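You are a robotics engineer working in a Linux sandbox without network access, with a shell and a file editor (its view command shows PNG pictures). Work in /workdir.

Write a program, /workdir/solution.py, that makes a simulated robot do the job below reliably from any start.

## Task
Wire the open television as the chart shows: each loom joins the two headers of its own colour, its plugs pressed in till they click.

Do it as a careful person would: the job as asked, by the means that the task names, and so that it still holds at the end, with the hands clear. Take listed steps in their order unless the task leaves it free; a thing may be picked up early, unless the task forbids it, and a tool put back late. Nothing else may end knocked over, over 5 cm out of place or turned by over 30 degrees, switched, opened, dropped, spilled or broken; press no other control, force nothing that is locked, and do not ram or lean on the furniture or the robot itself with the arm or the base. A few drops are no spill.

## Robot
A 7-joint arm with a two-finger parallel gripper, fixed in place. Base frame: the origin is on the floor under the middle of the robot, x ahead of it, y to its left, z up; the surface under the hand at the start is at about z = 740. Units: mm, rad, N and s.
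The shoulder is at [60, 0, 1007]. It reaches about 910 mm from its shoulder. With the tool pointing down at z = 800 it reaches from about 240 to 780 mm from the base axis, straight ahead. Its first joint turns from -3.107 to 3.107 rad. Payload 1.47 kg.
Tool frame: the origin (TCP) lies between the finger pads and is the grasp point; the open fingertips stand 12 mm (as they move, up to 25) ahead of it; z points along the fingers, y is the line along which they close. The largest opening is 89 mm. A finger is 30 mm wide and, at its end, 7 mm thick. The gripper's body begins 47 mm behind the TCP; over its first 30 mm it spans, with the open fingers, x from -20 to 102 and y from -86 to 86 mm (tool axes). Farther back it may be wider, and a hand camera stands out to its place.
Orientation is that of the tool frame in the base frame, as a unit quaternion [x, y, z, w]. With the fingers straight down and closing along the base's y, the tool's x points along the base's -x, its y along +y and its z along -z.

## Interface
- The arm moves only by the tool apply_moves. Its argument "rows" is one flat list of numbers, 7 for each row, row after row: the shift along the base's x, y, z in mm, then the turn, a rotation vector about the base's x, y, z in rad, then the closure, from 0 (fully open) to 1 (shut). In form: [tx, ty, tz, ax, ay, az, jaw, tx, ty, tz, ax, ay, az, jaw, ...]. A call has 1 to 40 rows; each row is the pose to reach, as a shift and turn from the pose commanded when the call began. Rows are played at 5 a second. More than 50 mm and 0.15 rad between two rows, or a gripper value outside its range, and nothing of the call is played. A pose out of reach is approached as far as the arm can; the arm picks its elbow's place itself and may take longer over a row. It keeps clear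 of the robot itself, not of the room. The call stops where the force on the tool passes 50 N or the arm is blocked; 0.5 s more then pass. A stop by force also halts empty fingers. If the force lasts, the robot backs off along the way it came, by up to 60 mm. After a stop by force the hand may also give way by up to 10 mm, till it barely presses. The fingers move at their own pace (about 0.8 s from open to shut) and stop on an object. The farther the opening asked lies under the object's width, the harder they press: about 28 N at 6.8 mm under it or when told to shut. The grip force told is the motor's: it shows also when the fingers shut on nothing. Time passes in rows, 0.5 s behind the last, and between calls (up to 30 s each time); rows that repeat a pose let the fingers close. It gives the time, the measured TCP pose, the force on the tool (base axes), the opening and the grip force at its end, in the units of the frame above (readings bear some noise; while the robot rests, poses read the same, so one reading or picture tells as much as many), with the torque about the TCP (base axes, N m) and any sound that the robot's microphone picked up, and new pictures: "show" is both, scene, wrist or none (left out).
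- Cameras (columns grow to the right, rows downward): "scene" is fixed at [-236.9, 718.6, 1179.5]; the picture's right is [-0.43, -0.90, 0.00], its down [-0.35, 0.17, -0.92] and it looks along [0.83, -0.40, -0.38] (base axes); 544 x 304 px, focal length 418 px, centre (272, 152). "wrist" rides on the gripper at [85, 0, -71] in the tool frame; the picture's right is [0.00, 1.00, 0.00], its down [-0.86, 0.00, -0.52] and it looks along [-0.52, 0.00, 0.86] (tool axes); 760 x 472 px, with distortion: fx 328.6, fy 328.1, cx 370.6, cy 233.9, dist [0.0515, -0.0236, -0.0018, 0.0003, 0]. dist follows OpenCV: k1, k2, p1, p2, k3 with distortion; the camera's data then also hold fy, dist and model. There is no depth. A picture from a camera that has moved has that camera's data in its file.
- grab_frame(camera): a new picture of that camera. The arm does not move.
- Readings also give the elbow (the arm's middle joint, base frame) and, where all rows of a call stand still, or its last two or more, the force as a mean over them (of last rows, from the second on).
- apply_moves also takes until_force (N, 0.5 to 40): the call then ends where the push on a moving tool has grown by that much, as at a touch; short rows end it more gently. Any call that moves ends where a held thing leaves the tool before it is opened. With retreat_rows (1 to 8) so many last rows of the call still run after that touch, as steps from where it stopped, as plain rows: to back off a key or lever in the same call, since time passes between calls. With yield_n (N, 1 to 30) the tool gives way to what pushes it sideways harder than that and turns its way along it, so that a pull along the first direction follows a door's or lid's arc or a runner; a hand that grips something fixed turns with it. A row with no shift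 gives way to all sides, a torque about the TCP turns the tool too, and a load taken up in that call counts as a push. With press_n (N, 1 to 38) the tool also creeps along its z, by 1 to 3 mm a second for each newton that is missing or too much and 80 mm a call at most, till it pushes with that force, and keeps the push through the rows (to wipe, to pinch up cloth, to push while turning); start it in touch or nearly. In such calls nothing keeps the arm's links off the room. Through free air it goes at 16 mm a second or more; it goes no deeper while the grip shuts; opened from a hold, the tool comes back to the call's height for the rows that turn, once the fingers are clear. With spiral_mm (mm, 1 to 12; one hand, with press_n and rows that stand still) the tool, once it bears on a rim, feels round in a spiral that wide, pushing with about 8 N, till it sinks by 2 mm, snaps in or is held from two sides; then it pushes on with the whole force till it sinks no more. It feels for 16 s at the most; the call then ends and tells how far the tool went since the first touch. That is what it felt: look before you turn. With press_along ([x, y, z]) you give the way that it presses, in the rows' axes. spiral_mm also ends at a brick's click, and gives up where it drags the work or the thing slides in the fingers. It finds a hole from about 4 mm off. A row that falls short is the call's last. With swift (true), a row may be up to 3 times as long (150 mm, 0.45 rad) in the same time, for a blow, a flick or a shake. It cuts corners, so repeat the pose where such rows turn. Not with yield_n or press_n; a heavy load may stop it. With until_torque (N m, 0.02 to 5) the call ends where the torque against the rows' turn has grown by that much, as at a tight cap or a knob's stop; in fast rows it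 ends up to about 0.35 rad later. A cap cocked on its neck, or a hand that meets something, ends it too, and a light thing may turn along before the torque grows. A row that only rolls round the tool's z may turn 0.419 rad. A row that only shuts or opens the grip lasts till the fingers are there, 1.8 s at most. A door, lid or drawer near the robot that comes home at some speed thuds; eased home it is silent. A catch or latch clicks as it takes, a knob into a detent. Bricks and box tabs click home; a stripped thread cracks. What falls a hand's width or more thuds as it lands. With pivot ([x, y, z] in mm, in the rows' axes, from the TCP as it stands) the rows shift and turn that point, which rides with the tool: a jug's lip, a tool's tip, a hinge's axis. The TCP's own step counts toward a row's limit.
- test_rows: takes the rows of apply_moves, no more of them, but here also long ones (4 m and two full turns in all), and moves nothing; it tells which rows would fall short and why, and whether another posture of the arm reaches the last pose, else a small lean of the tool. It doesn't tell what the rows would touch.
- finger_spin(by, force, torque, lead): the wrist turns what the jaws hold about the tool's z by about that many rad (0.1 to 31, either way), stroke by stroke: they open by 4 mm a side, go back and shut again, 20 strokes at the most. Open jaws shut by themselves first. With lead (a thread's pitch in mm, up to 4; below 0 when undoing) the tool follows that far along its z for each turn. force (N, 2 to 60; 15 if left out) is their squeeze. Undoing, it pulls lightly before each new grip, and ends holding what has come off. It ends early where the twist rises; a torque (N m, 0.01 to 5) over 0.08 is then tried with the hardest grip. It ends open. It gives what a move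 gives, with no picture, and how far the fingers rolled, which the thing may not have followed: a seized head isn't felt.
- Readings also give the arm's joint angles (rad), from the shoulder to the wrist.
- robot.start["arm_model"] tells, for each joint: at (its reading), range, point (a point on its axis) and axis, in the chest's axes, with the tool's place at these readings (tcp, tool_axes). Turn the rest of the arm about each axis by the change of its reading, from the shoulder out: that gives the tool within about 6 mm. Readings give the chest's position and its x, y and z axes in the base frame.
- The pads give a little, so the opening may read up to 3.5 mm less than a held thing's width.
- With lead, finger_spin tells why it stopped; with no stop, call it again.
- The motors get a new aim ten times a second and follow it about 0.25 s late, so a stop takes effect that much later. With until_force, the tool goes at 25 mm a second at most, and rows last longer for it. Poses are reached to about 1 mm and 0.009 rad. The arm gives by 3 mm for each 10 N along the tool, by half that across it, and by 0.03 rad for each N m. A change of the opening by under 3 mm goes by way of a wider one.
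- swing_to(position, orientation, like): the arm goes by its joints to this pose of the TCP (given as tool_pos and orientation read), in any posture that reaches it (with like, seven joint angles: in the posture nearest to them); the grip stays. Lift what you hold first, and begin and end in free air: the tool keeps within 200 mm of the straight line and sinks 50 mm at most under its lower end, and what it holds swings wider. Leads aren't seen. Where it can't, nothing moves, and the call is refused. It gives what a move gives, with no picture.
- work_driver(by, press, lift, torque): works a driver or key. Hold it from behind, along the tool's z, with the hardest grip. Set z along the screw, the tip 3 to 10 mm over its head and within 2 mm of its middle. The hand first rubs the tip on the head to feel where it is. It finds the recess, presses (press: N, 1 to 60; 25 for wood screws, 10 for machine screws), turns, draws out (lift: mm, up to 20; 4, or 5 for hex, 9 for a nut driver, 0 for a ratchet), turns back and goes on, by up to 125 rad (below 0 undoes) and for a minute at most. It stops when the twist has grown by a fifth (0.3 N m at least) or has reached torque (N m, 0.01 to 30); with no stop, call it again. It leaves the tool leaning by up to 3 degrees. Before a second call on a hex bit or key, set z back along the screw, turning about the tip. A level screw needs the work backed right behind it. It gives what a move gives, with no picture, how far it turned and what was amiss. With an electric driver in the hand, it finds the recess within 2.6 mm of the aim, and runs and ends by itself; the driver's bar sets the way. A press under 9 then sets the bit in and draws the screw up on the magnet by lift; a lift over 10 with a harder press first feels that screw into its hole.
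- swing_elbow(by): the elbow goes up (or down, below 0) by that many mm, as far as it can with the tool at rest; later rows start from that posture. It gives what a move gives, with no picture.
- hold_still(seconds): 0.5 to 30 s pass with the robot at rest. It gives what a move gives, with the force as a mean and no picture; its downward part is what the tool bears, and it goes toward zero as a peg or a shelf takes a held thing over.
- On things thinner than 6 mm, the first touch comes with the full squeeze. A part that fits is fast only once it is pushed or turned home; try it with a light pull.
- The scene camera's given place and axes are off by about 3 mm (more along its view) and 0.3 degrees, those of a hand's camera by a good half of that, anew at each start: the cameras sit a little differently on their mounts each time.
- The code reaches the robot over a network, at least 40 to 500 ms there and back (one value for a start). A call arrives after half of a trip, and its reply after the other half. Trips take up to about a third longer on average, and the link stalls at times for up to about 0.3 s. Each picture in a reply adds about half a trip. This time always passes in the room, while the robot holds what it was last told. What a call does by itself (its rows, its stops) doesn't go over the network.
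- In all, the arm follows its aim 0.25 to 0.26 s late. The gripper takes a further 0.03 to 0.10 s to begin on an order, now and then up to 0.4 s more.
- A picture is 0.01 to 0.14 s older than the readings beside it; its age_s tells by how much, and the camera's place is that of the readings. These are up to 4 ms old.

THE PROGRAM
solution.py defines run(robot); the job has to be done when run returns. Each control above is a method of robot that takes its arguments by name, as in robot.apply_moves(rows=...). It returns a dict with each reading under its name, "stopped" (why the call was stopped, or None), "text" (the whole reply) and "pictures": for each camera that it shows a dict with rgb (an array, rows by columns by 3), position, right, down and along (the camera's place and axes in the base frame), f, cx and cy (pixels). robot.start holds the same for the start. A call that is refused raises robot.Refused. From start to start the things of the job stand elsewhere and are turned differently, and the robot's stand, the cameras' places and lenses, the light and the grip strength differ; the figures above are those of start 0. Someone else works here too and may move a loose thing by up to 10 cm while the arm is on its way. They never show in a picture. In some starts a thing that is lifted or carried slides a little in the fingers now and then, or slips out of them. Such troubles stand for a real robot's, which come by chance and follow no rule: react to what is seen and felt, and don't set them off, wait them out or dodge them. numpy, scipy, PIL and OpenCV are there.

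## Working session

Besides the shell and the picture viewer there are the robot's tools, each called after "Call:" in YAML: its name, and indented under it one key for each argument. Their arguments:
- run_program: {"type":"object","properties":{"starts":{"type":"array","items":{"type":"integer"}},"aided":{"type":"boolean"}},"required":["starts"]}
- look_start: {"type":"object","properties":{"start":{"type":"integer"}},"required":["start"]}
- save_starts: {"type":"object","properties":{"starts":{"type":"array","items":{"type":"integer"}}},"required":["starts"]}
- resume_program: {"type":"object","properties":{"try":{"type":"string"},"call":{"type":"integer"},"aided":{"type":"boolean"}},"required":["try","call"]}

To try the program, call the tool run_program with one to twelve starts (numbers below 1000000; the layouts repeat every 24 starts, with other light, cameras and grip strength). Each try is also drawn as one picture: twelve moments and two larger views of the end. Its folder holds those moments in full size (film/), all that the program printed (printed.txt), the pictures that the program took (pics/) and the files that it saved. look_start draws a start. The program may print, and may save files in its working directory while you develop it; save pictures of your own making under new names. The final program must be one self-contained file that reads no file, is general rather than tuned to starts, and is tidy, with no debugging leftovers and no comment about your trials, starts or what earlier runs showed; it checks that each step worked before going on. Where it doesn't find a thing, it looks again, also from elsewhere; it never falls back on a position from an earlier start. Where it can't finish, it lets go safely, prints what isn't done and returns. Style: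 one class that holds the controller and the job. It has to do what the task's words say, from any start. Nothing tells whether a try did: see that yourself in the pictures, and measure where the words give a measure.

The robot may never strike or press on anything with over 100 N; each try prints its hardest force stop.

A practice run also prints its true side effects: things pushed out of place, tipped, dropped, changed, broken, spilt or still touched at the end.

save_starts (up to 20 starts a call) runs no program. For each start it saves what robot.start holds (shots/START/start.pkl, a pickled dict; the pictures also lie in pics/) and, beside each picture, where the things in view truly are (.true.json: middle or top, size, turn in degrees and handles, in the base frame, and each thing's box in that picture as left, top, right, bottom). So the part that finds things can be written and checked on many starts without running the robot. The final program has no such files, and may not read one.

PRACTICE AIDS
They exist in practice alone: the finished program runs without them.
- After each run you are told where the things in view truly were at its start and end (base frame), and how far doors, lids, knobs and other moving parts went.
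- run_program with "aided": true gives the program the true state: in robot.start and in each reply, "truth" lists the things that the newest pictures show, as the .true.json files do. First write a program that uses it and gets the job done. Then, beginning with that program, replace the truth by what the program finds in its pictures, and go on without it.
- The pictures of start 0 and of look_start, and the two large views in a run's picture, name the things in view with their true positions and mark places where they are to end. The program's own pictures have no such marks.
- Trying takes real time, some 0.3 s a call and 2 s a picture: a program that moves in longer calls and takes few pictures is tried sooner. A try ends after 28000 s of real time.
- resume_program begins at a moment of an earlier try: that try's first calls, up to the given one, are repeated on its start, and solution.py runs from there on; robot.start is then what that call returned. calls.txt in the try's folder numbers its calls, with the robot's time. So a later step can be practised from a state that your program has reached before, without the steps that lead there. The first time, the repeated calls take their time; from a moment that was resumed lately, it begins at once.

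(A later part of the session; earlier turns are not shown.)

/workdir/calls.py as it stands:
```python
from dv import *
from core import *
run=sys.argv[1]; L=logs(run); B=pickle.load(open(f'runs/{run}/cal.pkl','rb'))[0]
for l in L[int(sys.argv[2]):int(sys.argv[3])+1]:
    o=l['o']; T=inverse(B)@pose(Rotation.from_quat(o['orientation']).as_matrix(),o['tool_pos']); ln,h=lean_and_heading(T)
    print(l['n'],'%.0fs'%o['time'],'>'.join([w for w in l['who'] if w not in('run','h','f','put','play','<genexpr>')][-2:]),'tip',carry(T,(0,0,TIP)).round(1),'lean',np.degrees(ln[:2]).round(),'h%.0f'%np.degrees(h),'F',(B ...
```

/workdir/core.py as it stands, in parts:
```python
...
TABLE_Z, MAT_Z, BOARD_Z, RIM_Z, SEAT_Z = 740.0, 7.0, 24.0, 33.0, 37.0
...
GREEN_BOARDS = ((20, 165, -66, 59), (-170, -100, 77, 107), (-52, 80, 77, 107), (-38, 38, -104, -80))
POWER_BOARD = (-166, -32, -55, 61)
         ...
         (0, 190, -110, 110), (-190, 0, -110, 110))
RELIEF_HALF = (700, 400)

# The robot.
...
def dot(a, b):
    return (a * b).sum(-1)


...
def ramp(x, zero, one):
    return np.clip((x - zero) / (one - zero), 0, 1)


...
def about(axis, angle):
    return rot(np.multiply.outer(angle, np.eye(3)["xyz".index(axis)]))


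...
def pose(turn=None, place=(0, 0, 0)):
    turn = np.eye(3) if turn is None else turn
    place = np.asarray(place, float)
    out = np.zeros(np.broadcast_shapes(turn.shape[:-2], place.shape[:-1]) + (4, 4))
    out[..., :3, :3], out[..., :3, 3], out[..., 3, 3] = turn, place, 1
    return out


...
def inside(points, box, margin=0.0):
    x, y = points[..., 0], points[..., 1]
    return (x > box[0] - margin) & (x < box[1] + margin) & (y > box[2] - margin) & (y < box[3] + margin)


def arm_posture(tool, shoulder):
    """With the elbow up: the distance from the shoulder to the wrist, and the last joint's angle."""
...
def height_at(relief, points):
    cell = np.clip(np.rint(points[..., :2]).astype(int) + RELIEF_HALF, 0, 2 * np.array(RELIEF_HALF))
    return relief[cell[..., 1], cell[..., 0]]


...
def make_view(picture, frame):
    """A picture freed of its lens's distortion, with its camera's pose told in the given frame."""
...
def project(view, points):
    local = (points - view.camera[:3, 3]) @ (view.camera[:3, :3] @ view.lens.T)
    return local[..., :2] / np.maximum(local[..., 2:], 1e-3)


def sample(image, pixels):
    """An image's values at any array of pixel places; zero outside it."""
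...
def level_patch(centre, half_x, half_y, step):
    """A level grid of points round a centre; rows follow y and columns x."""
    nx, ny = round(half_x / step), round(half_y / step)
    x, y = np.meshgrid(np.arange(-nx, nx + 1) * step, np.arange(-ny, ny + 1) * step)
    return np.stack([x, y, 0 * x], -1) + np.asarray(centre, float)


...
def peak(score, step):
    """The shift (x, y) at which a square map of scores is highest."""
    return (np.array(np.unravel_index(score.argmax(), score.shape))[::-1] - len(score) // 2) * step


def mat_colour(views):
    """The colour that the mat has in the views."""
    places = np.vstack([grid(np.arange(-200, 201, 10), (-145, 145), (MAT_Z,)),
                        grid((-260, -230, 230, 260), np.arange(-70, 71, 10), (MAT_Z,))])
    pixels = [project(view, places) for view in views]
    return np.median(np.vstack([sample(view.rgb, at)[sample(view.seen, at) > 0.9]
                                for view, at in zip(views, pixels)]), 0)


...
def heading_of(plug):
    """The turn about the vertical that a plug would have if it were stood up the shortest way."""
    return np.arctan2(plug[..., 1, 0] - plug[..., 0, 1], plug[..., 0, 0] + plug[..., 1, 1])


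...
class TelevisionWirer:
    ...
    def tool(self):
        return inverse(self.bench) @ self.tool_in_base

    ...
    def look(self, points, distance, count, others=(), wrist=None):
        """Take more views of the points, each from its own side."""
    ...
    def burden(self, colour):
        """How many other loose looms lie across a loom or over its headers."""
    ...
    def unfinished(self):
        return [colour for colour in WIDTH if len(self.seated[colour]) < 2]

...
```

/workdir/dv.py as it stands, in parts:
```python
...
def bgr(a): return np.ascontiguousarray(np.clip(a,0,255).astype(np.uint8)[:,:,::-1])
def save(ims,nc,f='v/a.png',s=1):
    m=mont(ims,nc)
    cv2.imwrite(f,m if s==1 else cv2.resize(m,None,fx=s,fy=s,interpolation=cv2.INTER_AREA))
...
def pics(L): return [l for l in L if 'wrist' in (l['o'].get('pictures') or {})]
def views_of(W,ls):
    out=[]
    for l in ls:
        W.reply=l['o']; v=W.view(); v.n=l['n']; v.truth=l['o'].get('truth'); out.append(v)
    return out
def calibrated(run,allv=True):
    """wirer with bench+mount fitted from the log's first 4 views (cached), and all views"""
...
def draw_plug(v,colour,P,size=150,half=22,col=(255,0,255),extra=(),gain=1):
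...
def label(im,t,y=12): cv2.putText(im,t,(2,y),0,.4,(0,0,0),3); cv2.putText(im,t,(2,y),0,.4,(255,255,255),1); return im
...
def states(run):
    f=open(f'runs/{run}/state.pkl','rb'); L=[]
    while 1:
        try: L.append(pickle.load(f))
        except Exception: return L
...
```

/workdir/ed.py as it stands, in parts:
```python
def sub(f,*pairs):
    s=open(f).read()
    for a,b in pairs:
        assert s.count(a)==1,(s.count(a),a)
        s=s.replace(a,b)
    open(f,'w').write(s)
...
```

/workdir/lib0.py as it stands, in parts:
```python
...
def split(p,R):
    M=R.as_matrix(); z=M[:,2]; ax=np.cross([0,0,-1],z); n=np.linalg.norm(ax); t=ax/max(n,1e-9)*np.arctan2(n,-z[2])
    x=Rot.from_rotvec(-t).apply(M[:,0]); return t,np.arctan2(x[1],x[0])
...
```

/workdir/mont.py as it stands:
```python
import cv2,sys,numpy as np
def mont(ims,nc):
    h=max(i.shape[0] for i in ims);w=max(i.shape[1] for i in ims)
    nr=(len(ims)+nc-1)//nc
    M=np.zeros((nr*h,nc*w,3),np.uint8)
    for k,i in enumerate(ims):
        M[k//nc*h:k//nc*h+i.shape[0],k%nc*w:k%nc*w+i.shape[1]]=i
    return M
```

View /workdir/v/a.png

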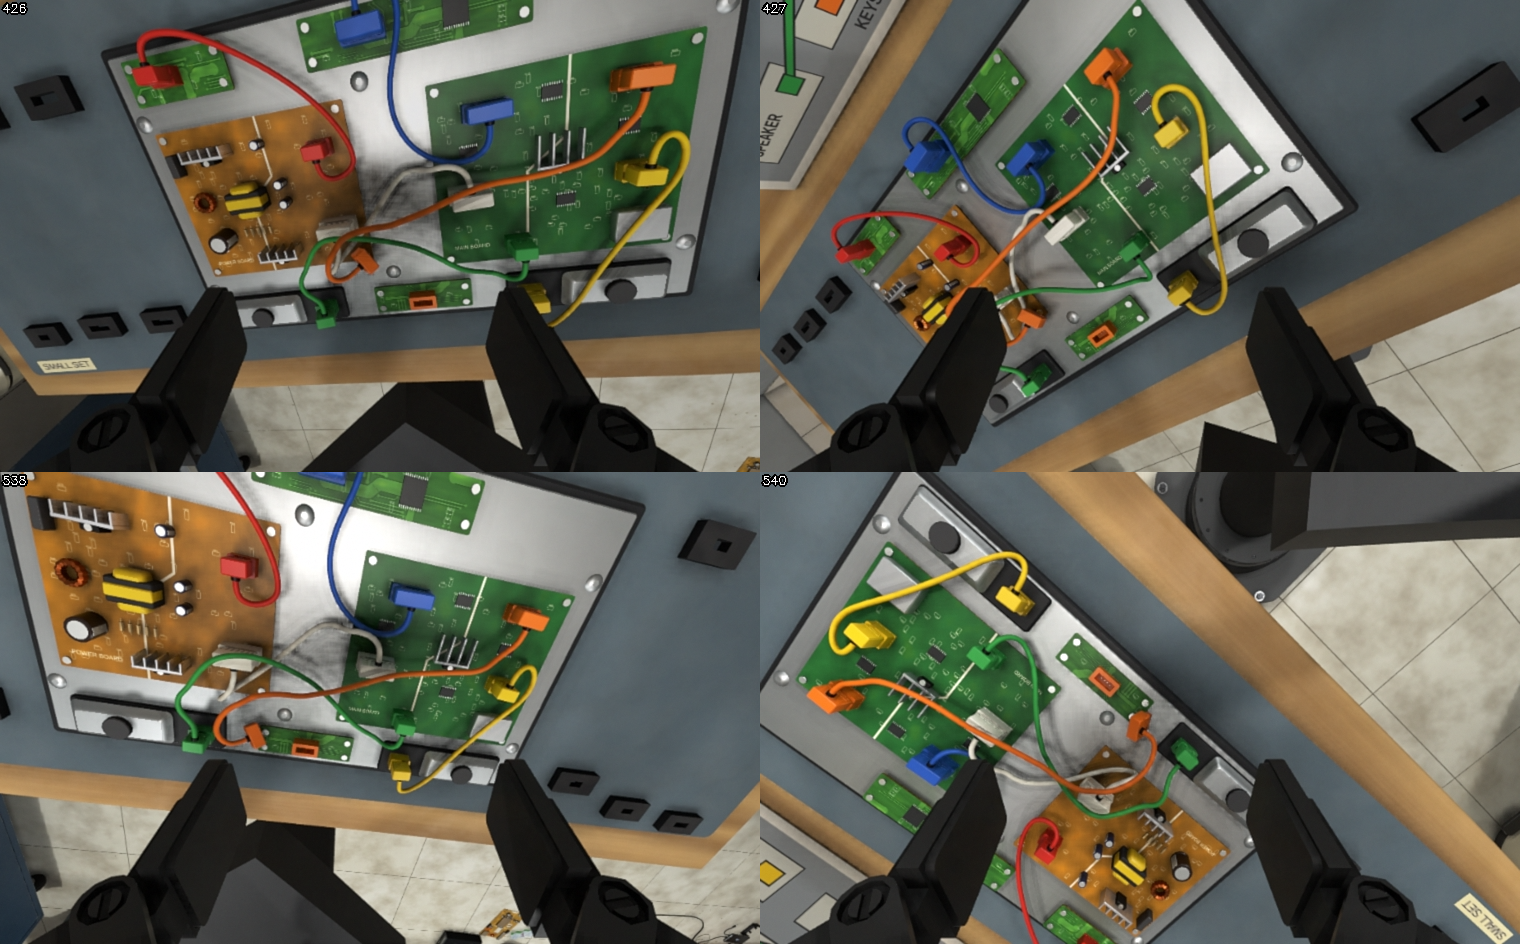

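```bash
cd /workdir && cat > /tmp/m.py <<'E'
from dv import *
from core import *
W,L,_=calibrated('018_start42',False)
print([l for l in L[536]['o']['text'].split('\n') if 'reach' in l]); 
for n in (529,535,536,537):
    W.reply=L[n]['o']; print(n,W.reply['joint angles'],arm_posture(W.tool,W.shoulder),W.reply['tool_pos'])
print([ (j['range']) for j in L[0]['o']['arm_model']['joints']] if 'joints' in L[0]['o']['arm_model'] else L[0]['o']['arm_model'])
E
./py /tmp/m.py; grep -h -c "out of reach" runs/01[568]_*/say.txt | tr '\n' ' '; sed -n '/ 236 /,/ 323 /p' runs/018_start43/say.txt | cut -c1-200; ./py calls.py 018_start43 258 264;  grep -E "green|seated" runs/018_start44/say.txt | sed -n '/green/,$p' | cut -c1-200 | sed -n '2,9p;$p'; tail -22 runs/018_start44/say.txt | cut -c1-150
```

```text
["out of reach, approached as far as the arm can: row 1 (row 1: the arm can't take that pose from this posture; short by 4.0 mm and 0.087 rad)"]
529 [1.152, -0.164, -0.344, 2.798, -0.443, 0.122, 0.431] (array(235.66), np.float64(0.13837164762886317)) [311.4, 307.5, 838.2]
535 [0.948, 0.0, -0.225, 2.758, -0.913, -0.038, 0.846] (array(230.86), np.float64(0.09537945441752262)) [309.3, 310.4, 805.0]
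536 [0.935, 0.014, -0.25, 2.723, -1.199, -0.052, 1.1] (array(227.26), np.float64(-0.02892854213024054)) [308.7, 309.3, 804.9]
537 [0.935, 0.016, -0.25, 2.723, -1.196, -0.052, 1.096] (array(227.57), np.float64(-0.01816374473385287)) [308.7, 309.5, 804.6]
{'at': [1.08594, -0.43406, -0.02251, 2.29633, -0.01012, 1.2795, -2.0731], 'range': [[-3.05433, 3.05433], [-2.02458, 2.05949], [-3.05433, 3.05433], [-0.05236, 3.15905], [-3.05433, 3.05433], [-1.65806, 3.10669], [-3.05433, 3.05433]], 'point': [[60.0, 0.0, 0.0], [60.0, 0.0, 0.0], [2.6, -109.0, 265.8], [25.8, -67.5, 287.9], [195.2, 239.2, 263.7], [195.2, 239.2, 263.7], [231.8, 305.8, 166.7]], 'axis': [[0.0, 0.0, 1.0], [-0.8847, 0.4661, 0.0], [-0.196, -0.3721, 0.9072], [-0.875, 0.484, 0.0095], [0.4613, 0.8394, -0.2874], [-0.8765, 0.4815, -0.0003], [0.0002, -0.0003, -1.0]], 'slides': [False, False, False, False, False, False, False], 'tcp': [231.8, 305.7, 16.9], 'tool_axes': [[-1.0, 0.0001, -0.0002], [0.0001, 1.0, -0.0003], [0.0002, -0.0003, -1.0]]}
0 0 1 2 0 0 0 1 0 0 0 0 0 0 0 0 0 0 1 0 0 0 0 0  236  697s study orange LOST
 251  742s search orange sure 1.39 (60 176 11 y115 t56) (-32 97 35 y91 t23)
 254  752s study orange sure 1.68 (60 176 11 y112 t55) (-32 97 35 y90 t25)
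 254  752s plan (-32 97 35 y90 t25) -> (130 40 37 y0 t0) cost 6.4 risk 1.5 pitch 7 shift -6 depth 3.0 open 16 lean 18 q7 -1.5>-0.5 land (248 -17 17 y42 t0) 0.5 pull 0.15
  !call 262 heard pop, pop
 268  796s seated [ 0.5  2.4 -0.9]
 273  806s seats [ 0.41  0.33  0.33  0.37  0.42  0.22  0.34  0.3   0.3  -0.19 -0.08]
 276  814s seats [-0.12]
 279  822s seats [-0.11]
 282  831s study orange sure 1.70 (235 16 42 y111 t18)
 282  831s plan (235 16 42 y111 t18) -> (0 -92 37 y0 t0) cost 3.2 risk 1.7 pitch 0 shift 6 depth 3.0 open 9 lean 9 q7 -2.7>-0.3 
 294  867s seated [ 0.8  3.  -1.7]
 299  880s study orange sure 1.63 
 302  890s study red sure 1.74 (236 4 14 y-20 t64) (152 69 29 y117 t57)
 302  890s plan (236 4 14 y-20 t64) -> (-52 34 37 y180 t0) cost 17.1 risk 5.7 pitch 38 shift 3 depth 1.0 open 7 lean 26 q7 2.4>-0.4 land (60 2 34 y-49 t0) 4.4 pull 0.15
 316  930s seated [-0.   3.2  0.2]
 323  946s study red sure 1.74 (51 8 34 y-17 t43)
258 762s take>move tip [-43.9  99.7  52.7] lean [ -8. -18.] h179 F [ 0.7 -0.3  0.5] op 33.5 q7 -1.2   
259 764s take>move tip [-38.6  97.7  31.7] lean [ -9. -18.] h179 F [-0.2  0.4  0.2] op 33.5 q7 -1.2   
260 766s take>grip_to tip [-38.6  97.7  31.8] lean [ -9. -18.] h179 F [-0.1  0.  -0.2] op 17.7 q7 -1.2   
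261 777s carry_through>move tip [ 47.7 201.3 223. ] lean [  9. -20.] h176 F [ 1.2 -0.2  0.2] op 17.7 q7 -1.4   
262 781s carry_through>move tip [259.2  -6.6 293.3] lean [8. 0.] h90 F [-0.1  0.1  0. ] op 17.7 q7 -0.6 pop, pop  
263 786s carry_through>move tip [131.2  46.1  76.9] lean [ 7. -0.] h90 F [ 0.4 -1.1 -0.8] op 17.7 q7 -0.3   
264 788s press_home>move tip [129.3  46.9  60.2] lean [8. 0.] h90 F [ 0.2 -0.1  0.3] op 17.7 q7 -0.4   
  49  194s seated [0.4 0.5 0.3]
  66  240s seated [0.6 1.6 0. ]
  88  312s seated [ 0.3  2.2 -0.5]
 106  355s seated [0.6 0.5 0.1]
 128  431s seated [0.1 2.7 0.7]
 145  477s seated [ 0.4  1.7 -1.2]
 170  552s seated [0.4 1.9 0.5]
 188  602s seated [ 1.   1.4 -1.5]
 594 1649s study green sure 1.59 
  !call 487 heard pop
 487 1414s TRANSFER FAILED 2.8 stopped in row 2: the force on the tool changed by as much as was asked; the commanded pose now lies on the row's line,
 493 1426s seats [0.21 0.38 0.21 0.21 0.3  0.32 0.11 0.01 0.33 0.15 0.21]
 496 1435s seats [0.26]
 499 1444s seats [0.21]
 563 1565s study+ green UNSURE 1.29 
 563 1565s SHIFT green (71 5 30 y150 t0) risk 5.4 at 58 lean 1
 568 1578s REST (-8 59 31 y-172 t0)
 575 1597s study green sure 1.76 (11 31 27 y79 t48)
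 575 1597s plan (11 31 27 y79 t48) -> (70 -52 37 y0 t0) cost 5.4 risk 1.5 pitch 30 shift 6 depth 3.0 open 7 lean 18 q7 -1.3>-1.1 
 582 1617s SWEEP 0 [-22.   9.]
  !call 584 ['stopped in row 12: the force on the tool changed by as much ']
 588 1635s seated [0.9 2.  1.1]
 594 1649s study green sure 1.59 
 597 1660s seats [0.32 0.32 0.2  0.24 0.19 0.17 0.21 0.04 0.19 0.25 0.13 0.2 ]
 600 1669s seats [0.13]
 663 1778s seats [-0.    0.22  0.17  0.2   0.06  0.13  0.14 -0.04  0.15  0.03  0.06  0.17]
 666 1787s seats [0.15]
 669 1796s seats [0.09]
 672 1803s seats [0.06]
 675 1812s seats [0.14]
 678 1820s seats [0.07]
```

```bash
cd /workdir && grep -E "s plan|search" runs/018_start43/say.txt | cut -c1-700 | head -12 | cut -c1-480; sed -n '/ 188 /,/ 349 /p' runs/018_start44/say.txt | cut -c1-180 | head -16;  grep search runs/018_start42/say.txt | head -1 | cut -c190-; cat > /tmp/m.py <<'E'
from dv import *
from core import *
W,L,_=calibrated('018_start44',False); S=[s for s in states('018_start44') if s['n']<=280][-1]
ims=[]
for v in views_of(W,[l for l in pics(L) if l['n'] in (278,279,280,347,348,349)]):
    P=S['seated']['green'][0]
    ims+= [label(draw_plug(v,'green',P,250,22,None),str(v.n))]
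for v in views_of(W,[l for l in pics(L) if l['n'] in (278,279,280,347,348,349)]):
    ims+= [draw_plug(v,'green',P,250,22)]
save(ims,6)
E
./py /tmp/m.py
```

```text
  30  122s search yellow sure 1.70 (-350 -32 17 y115 t2) (-371 29 17 y85 t1) | blue sure 1.60 (-252 -70 17 y24 t2) (-357 42 17 y72 t3) | white sure 1.62 (-233 31 17 y68 t9) (-262 -17 17 y32 t2) | orange UNSURE 1.63 (357 126 19 y102 t5) | green sure 1.28 (481 -164 10 y-142 t1) (294 -194 9 y146 t2) | red sure 1.71 (425 63 18 y-59 t2) (355 54 18 y149 t4)
  34  139s plan (-350 -32 17 y116 t1) -> (135 -12 37 y180 t0) cost 0.7 risk 0.0 pitch -0 shift 0 depth 3.0 open 7 lean 1 q7 1.6>-0.5 land (69 -4 34 y149 t0) 0.3 pull 0.00
  53  190s plan (73 -24 34 y152 t6) -> (78 -94 37 y180 t0) cost 0.3 risk 0.1 pitch -0 shift 0 depth 3.0 open 7 lean 6 q7 0.1>-0.5 
  73  253s plan (-357 42 18 y72 t2) -> (52 38 37 y0 t0) cost 3.7 risk 0.0 pitch 0 shift 0 depth 3.0 open 7 lean 2 q7 -0.8>-0.3 land (-19 -99 34 y-50 t0) 0.3 pull 0.00
  92  307s plan (-25 -93 35 y-52 t1) -> (-12 92 37 y0 t0) cost 3.3 risk 0.1 pitch 7 shift -0 depth 3.0 open 7 lean 6 q7 0.8>-0.2 
 113  369s plan (-234 32 17 y68 t0) -> (40 -12 37 y180 t0) cost 3.8 risk 0.0 pitch -0 shift 0 depth 3.0 open 7 lean 0 q7 2.2>-0.3 land (96 -40 34 y128 t0) 0.5 pull 0.15
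 134  419s plan (96 -30 36 y133 t13) -> (-52 -22 37 y180 t0) cost 4.2 risk 0.4 pitch -0 shift 0 depth 3.0 open 7 lean 13 q7 0.2>-0.1 
 156  481s plan (481 -163 10 y-142 t3) -> (-78 -92 37 y180 t0) cost 1.5 risk 0.1 pitch -0 shift 0 depth 3.0 open 7 lean 3 q7 -1.8>-0.1 land (-247 2 17 y108 t0) 0.2 pull 0.00
 176  537s plan (-229 -20 17 y74 t24) -> (70 -52 37 y0 t0) cost 2.0 risk 0.6 pitch 7 shift -0 depth 3.0 open 7 lean 17 q7 -0.9>-0.5 
 197  600s plan (356 54 17 y147 t5) -> (-140 92 37 y180 t0) cost 2.8 risk 0.2 pitch 7 shift -0 depth 3.0 open 7 lean 7 q7 -0.2>0.0 land (-71 102 30 y-48 t0) 1.0 pull 0.35
 216  646s plan (-56 90 30 y-41 t15) -> (-52 34 37 y0 t0) cost 2.1 risk 1.0 pitch 0 shift 0 depth 3.0 open 9 lean 6 q7 0.5>-0.1 
 251  742s search orange sure 1.39 (60 176 11 y115 t56) (-32 97 35 y91 t23)
 188  602s seated [ 1.   1.4 -1.5]
 193  614s study white sure 1.62 
 196  628s study green sure 1.76 (281 64 17 y173 t3) (388 -111 18 y-35 t3)
 196  628s plan (388 -111 18 y-35 t3) -> (-78 -92 37 y180 t0) cost 1.4 risk 0.0 pitch -0 shift 0 depth 3.0 open 7 lean 3 q7 2.8>-0.1 land (117 -156 17 y36 t0) 0.3 pull 0.15
 210  675s seated [0.5 2.2 0.9]
 216  691s study green sure 1.77 (107 -149 17 y32 t1)
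 216  691s plan (107 -149 17 y32 t1) -> (70 -52 37 y0 t0) cost 1.1 risk 0.1 pitch 0 shift -3 depth 3.0 open 7 lean 1 q7 -1.2>-0.4 
 229  722s seated [0.2 0.3 0. ]
 234  734s study green sure 1.58 
 237  746s study orange sure 1.86 (351 74 17 y67 t3) (376 -66 17 y125 t1)
 237  746s plan (376 -66 17 y125 t1) -> (130 40 37 y0 t0) cost 2.8 risk 0.0 pitch -0 shift 0 depth 3.0 open 7 lean 1 q7 0.0>2.7 land (258 -21 17 y-58 t0) 0.2 pull 0.00
 252  789s seated [ 1.   2.1 -1. ]
 257  800s study orange sure 1.80 (242 -6 17 y-82 t13)
 257  800s plan (242 -6 17 y-82 t13) -> (0 -92 37 y180 t0) cost 2.5 risk 0.2 pitch -7 shift 0 depth 3.0 open 7 lean 8 q7 -2.6>-0.3 
 269  837s seated [ 0.7 -0.4 -0.8]
 274  849s study orange sure 1.66 
61 19 y59 t8) | orange UNSURE 1.60 (444 80 18 y7 t58) | green UNSURE 1.21 (361 -87 17 y77 t2) | red sure 1.72 (217 39 17 y109 t22) (325 -84 17 y149 t1)
```

View /workdir/v/a.png

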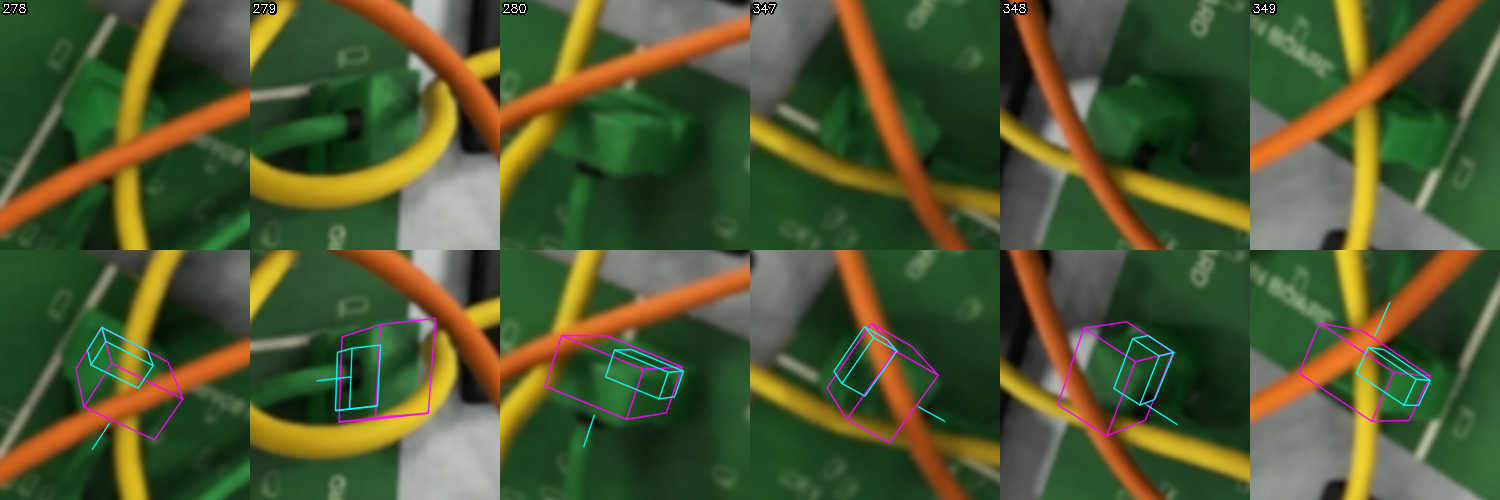

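```bash
cd /workdir
cat > /tmp/m.py <<'E'
from dv import *
from core import *
ims=[]
for run,n in (('018_start42',135),('018_start42',138),('018_start43',197)):
    W,L,_=calibrated(run,False); st=[s for s in states(run) if s['n']==n and s['tag']=='study'][0]
    W.looms=st['looms']; W.seated=st['seated']; print(run,n,{c:(round(float(W.burden(c)),1),W.looms[c].sure) for c in W.unfinished()})
    for v in views_of(W,[l for l in pics(L) if l['n']<=n][-3:]):
        im=bgr(v.rgb); P=np.vstack([W.looms[c].lead for c in W.unfinished()])
        c0=project(v,(P.min(0)+P.max(0))/2); s=1.25; M=np.array([[s,0,240-s*c0[0]],[0,s,170-s*c0[1]]]); im=cv2.warpAffine(im,M,(480,340),flags=cv2.INTER_CUBIC)
        for c in W.unfinished():
            for q in project(v,W.looms[c].lead[::2])*s+M[:,2]: cv2.circle(im,tuple(map(int,q)),1,(255,255,255),-1)
        ims.append(label(im,'%s %d'%(run,v.n)))
    del W,L
save(ims,3)
E
./py /tmp/m.py
```

```text
018_start42 135 {'orange': (0.0, False), 'green': (1.0, np.True_), 'red': (0.0, np.True_)}
018_start42 138 {'orange': (0.0, False), 'green': (0.0, np.True_), 'red': (1.0, np.True_)}
018_start43 197 {'orange': (0.4, False), 'red': (1.0, np.True_)}
```

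View /workdir/v/a.png

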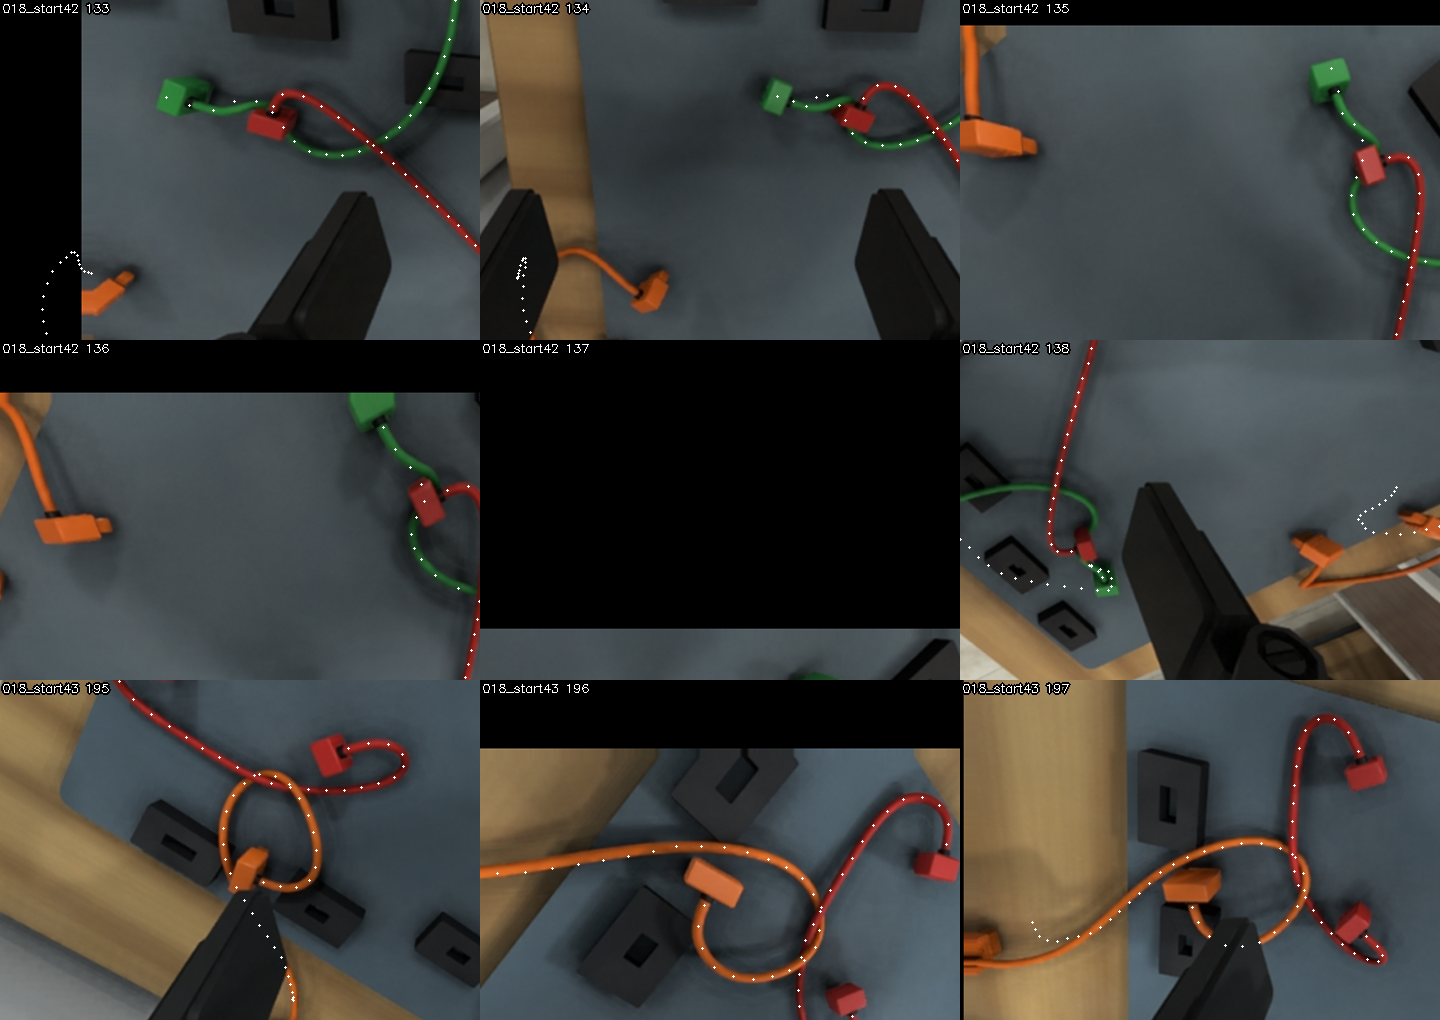

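```bash
cd /workdir && cp -r src src_v3 && python - <<'E'
from ed import *
sub('src/30_pic.py',('''def mat_colour(views):''','''def board_pattern(views):
    """The fine pattern that the views show at the height of the boards, and how well they show it."""
    places = level_patch((0, 0, BOARD_Z), 190, 125, PATTERN_STEP)
    total, weight = 0, 0
    for view in views:
        pixels, sight = project(view, places), view.camera[:3, 3] - places
        logs = np.log(sample(view.rgb, pixels).mean(2) + 15)
        fine = cv2.GaussianBlur(logs, (0, 0), 1) - cv2.GaussianBlur(logs, (0, 0), 4)
        sharp = ramp(sight[..., 2] / dot(sight, sight), 1 / 550, 1 / 250)
        sharp *= cv2.erode(sample(view.seen, pixels), np.ones((15, 15)))
        total, weight = total + sharp * fine / (abs(fine) + 0.08), weight + sharp
    return np.float32(total / np.maximum(weight, 1)), np.float32(np.minimum(weight, 1))


def set_motion(model, views):
    """The motion of the television that brings its pattern onto the one in view, and how well they then match.

    The match is None if the views show too little of the set.
    """
    pattern, weight = board_pattern(views)
    if weight[model != 0].mean() < 0.35:
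        return pose(), None
    padded, middle = np.pad(pattern, 40), np.array(model.shape[::-1]) // 2.0
    best = 0.0
    for step in (0.5, 0.1):
        angles = best + step * np.arange(-6, 7)
        scores = [cv2.matchTemplate(padded, cv2.warpAffine(model, cv2.getRotationMatrix2D(middle, -angle, 1),
                                                           model.shape[::-1]), cv2.TM_CCORR) for angle in angles]
        best, score = max(zip(angles, scores), key=lambda one: one[1].max())
    match = score.max() / np.linalg.norm(model * weight) / np.linalg.norm(pattern[model != 0])
    return pose(about("z", np.radians(best)), (*peak(score, PATTERN_STEP), 0)), match


def mat_colour(views):'''))
sub('src/10_head.py',("RELIEF_HALF = (700, 400)\n","RELIEF_HALF, PATTERN_STEP = (700, 400), 0.5\n"))
E
./build.sh dev
cat > /tmp/tr.py <<'E'
from dv import *
from core import *
for run in sys.argv[1:]:
    W,L,_=calibrated(run,False); out=[]
    def vw(l):
        v=make_view(l['o']['pictures']['wrist'],W.bench); W.reply=l['o']; v.camera=W.tool@W.mount; return v
    P=pics(L)
    model=board_pattern(views_of(W,P[1:5]))[0]
    places=level_patch((0, 0, BOARD_Z), 190, 125, PATTERN_STEP)
    model*=np.any([inside(places,b,3) for b in (POWER_BOARD,*GREEN_BOARDS)],0)&(height_at(cv2.dilate(W.ground,np.ones((15,15))),places)<=BOARD_Z)
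    cv2.imwrite('v/a.png',(128+200*model[::-1]).clip(0,255))
    S=states(run); t=time.time()
    for p,st in zip(S,S[1:]):
        if st['tag']!='study' or st['n']>=len(L): continue
        ls=[l for l in P if p['n']<l['n']<=st['n'] and 'study' in l['who']][:3]
        M,m=set_motion(model,[vw(l) for l in ls])
        out.append('%d:'%st['n']+('-' if m is None else '(%.1f %.1f %.1f° m%.2f)'%(*M[:2,3],np.degrees(heading_of(M)),m)))
    print(run,'%.1f'%((time.time()-t)/len(out)),' '.join(out),flush=True); del W,L,S,P
E
./py /tmp/tr.py 018_start40 018_start42 018_start47; ./py - <<'E'
from dv import *
for s in states('018_start42')[:30]:
    if s['n'] in (135,138,147): print(s['n'],{c:round(float(l.score),2) for c,l in s['looms'].items()})
E
```

```text
1604 solution.py
135 {'yellow': 1.84, 'blue': 1.63, 'white': 1.59, 'orange': 1.6, 'green': 1.54, 'red': 1.86}
138 {'yellow': 1.84, 'blue': 1.63, 'white': 1.59, 'orange': 1.6, 'green': 1.2, 'red': 1.84}
147 {'yellow': 1.84, 'blue': 1.63, 'white': 1.59, 'orange': 1.6, 'green': 1.1, 'red': 1.84}
147 {'yellow': 1.84, 'blue': 1.63, 'white': 1.59, 'orange': 1.6, 'green': 1.1, 'red': 1.84}Traceback (most recent call last):
  File "<stdin>", line 2, in <module>
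  File "/workdir/ed.py", line 4, in sub
    assert s.count(a)==1,(s.count(a),a)
           ^^^^^^^^^^^^^
AssertionError: (0, 'def mat_colour(views):')
Traceback (most recent call last):
  File "/tmp/tr.py", line 8, in <module>
    model=board_pattern(views_of(W,P[1:5]))[0]
          ^^^^^^^^^^^^^
NameError: name 'board_pattern' is not defined
```

View /workdir/v/a.png

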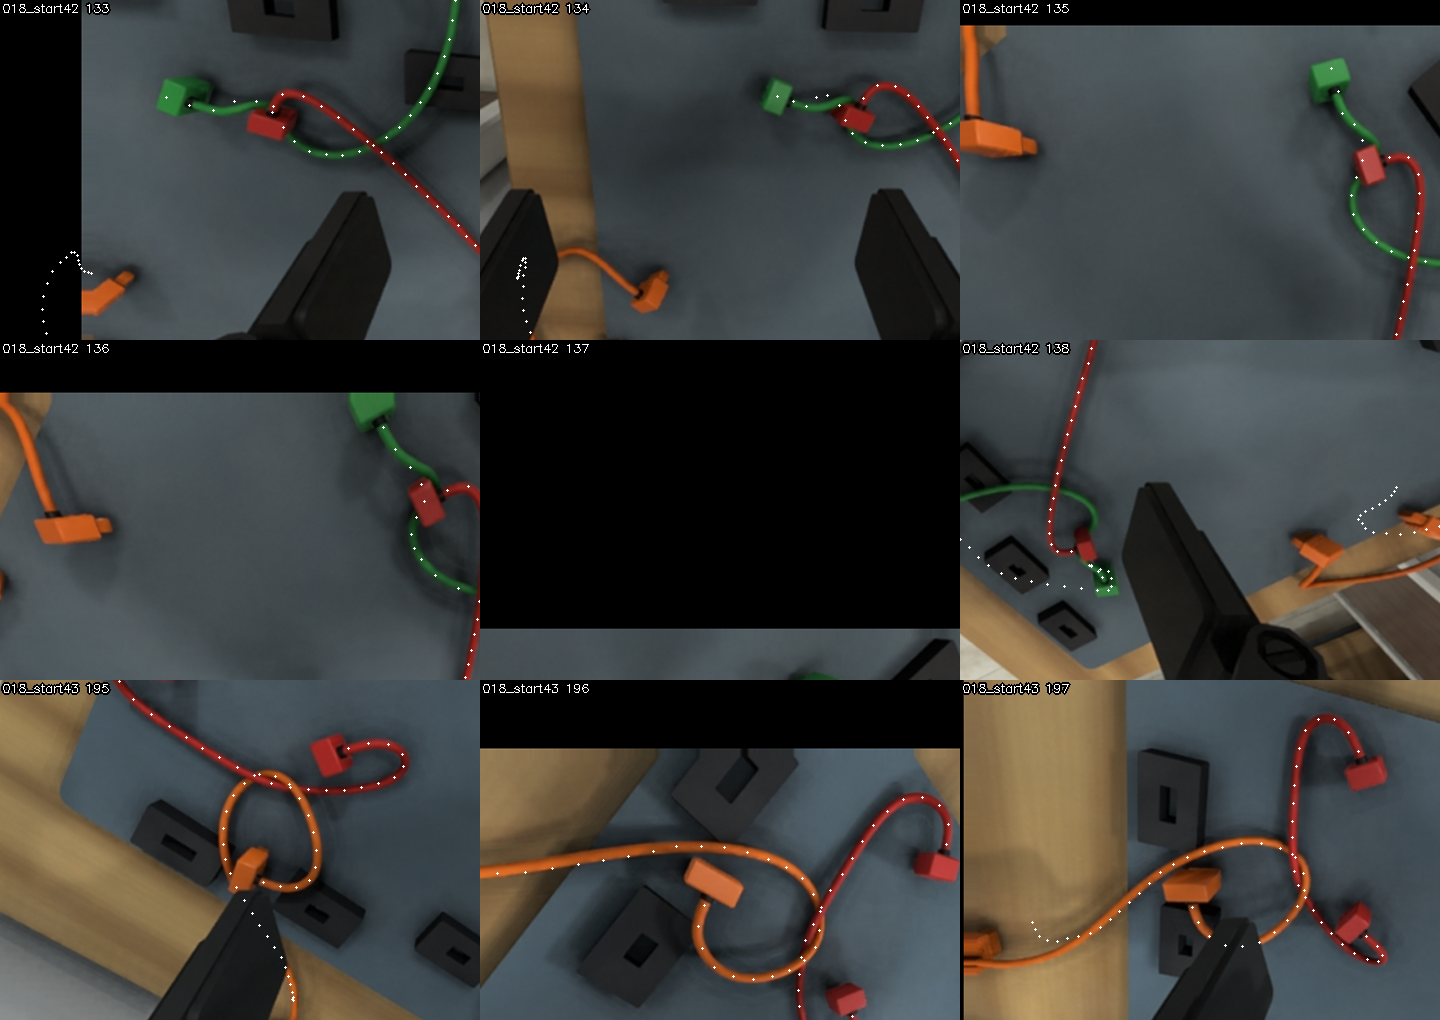

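```bash
cd /workdir && python - <<'E'
from ed import *
sub('src/35_colour.py',('''def mat_colour(views):''','''def board_pattern(views):
    """The fine pattern that the views show at the height of the boards, and how well they show it."""
    places = level_patch((0, 0, BOARD_Z), 190, 125, PATTERN_STEP)
    total, weight = 0, 0
    for view in views:
        pixels, sight = project(view, places), view.camera[:3, 3] - places
        logs = np.log(sample(view.rgb, pixels).mean(2) + 15)
        fine = cv2.GaussianBlur(logs, (0, 0), 1) - cv2.GaussianBlur(logs, (0, 0), 4)
        sharp = ramp(sight[..., 2] / dot(sight, sight), 1 / 550, 1 / 250)
        sharp *= cv2.erode(sample(view.seen, pixels), np.ones((15, 15)))
        total, weight = total + sharp * fine / (abs(fine) + 0.08), weight + sharp
    return np.float32(total / np.maximum(weight, 1)), np.float32(np.minimum(weight, 1))


def set_motion(model, views):
    """The motion of the television that brings its pattern onto the one in view, and how well they then match.

    The match is None if the views show too little of the set.
    """
    pattern, weight = board_pattern(views)
    if weight[model != 0].mean() < 0.35:
        return pose(), None
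    padded, middle = np.pad(pattern, 40), np.array(model.shape[::-1]) // 2.0
    best = 0.0
    for step in (0.5, 0.1):
        angles = best + step * np.arange(-6, 7)
        scores = [cv2.matchTemplate(padded, cv2.warpAffine(model, cv2.getRotationMatrix2D(middle, -angle, 1),
                                                           model.shape[::-1]), cv2.TM_CCORR) for angle in angles]
        best, score = max(zip(angles, scores), key=lambda one: one[1].max())
    match = score.max() / np.linalg.norm(model * weight) / np.linalg.norm(pattern[model != 0])
    return pose(about("z", np.radians(best)), (*peak(score, PATTERN_STEP), 0)), match


def mat_colour(views):'''))
sub('src/10_head.py',("RELIEF_HALF = (700, 400)\n","RELIEF_HALF, PATTERN_STEP = (700, 400), 0.5\n"))
E
./build.sh dev; ./py /tmp/tr.py 018_start40 018_start42 018_start47
```

```text
1637 solution.py
018_start40 0.3 16:- 36:(0.0 0.0 0.0° m0.74) 53:(0.0 -0.5 0.0° m0.78) 56:- 76:(1.0 1.0 0.0° m0.74) 93:(1.0 1.0 0.0° m0.72) 97:- 127:- 156:- 187:- 215:- 243:- 269:- 295:- 322:- 348:- 374:- 404:- 432:- 459:- 487:- 513:- 539:- 570:(-3.0 -14.5 -0.6° m0.74) 598:-
018_start42 0.5 15:- 34:(0.5 0.0 0.0° m0.77) 51:(0.0 0.0 0.0° m0.73) 54:- 57:- 76:(0.5 1.0 0.0° m0.69) 93:(0.5 1.0 0.0° m0.73) 96:- 115:(0.0 1.0 0.0° m0.64) 132:(0.5 1.0 0.0° m0.65) 135:- 138:- 147:- 171:(0.5 1.0 0.0° m0.84) 183:(0.0 1.0 0.0° m0.54) 192:(0.5 0.5 0.0° m0.55) 204:- 215:- 225:- 235:- 245:- 262:(0.5 1.5 0.0° m0.77) 265:(0.0 1.0 0.0° m0.58) 280:- 294:- 315:(0.0 1.0 0.0° m0.68) 332:(0.0 1.5 0.0° m0.65) 335:- 355:(0.0 1.5 0.0° m0.63) 367:- 382:(-0.5 2.0 0.0° m0.77) 397:(-0.5 1.5 0.0° m0.87) 411:(0.0 1.5 0.0° m0.69) 431:(-3.5 0.0 -0.4° m0.66) 522:(-3.5 0.5 -0.5° m0.67) 542:(-5.0 0.5 -0.6° m0.69)
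018_start47 0.5 31:- 51:(0.0 0.5 0.0° m0.75) 68:(0.5 1.0 0.0° m0.70) 71:- 90:(0.0 0.5 0.0° m0.86) 107:(0.5 0.5 0.0° m0.68) 110:- 129:(0.5 1.0 -0.2° m0.69) 146:(0.0 1.5 0.0° m0.65) 149:- 170:(0.5 0.5 0.0° m0.79) 188:(0.5 1.0 0.0° m0.71) 191:- 212:(1.0 2.0 0.0° m0.71) 230:(1.0 2.0 0.0° m0.69) 233:- 252:- 269:(0.0 2.0 0.0° m0.74)[ WARN:0@4.385] global loadsave.cpp:1063 imwrite_ Unsupported depth image for selected encoder is fallbacked to CV_8U.
```

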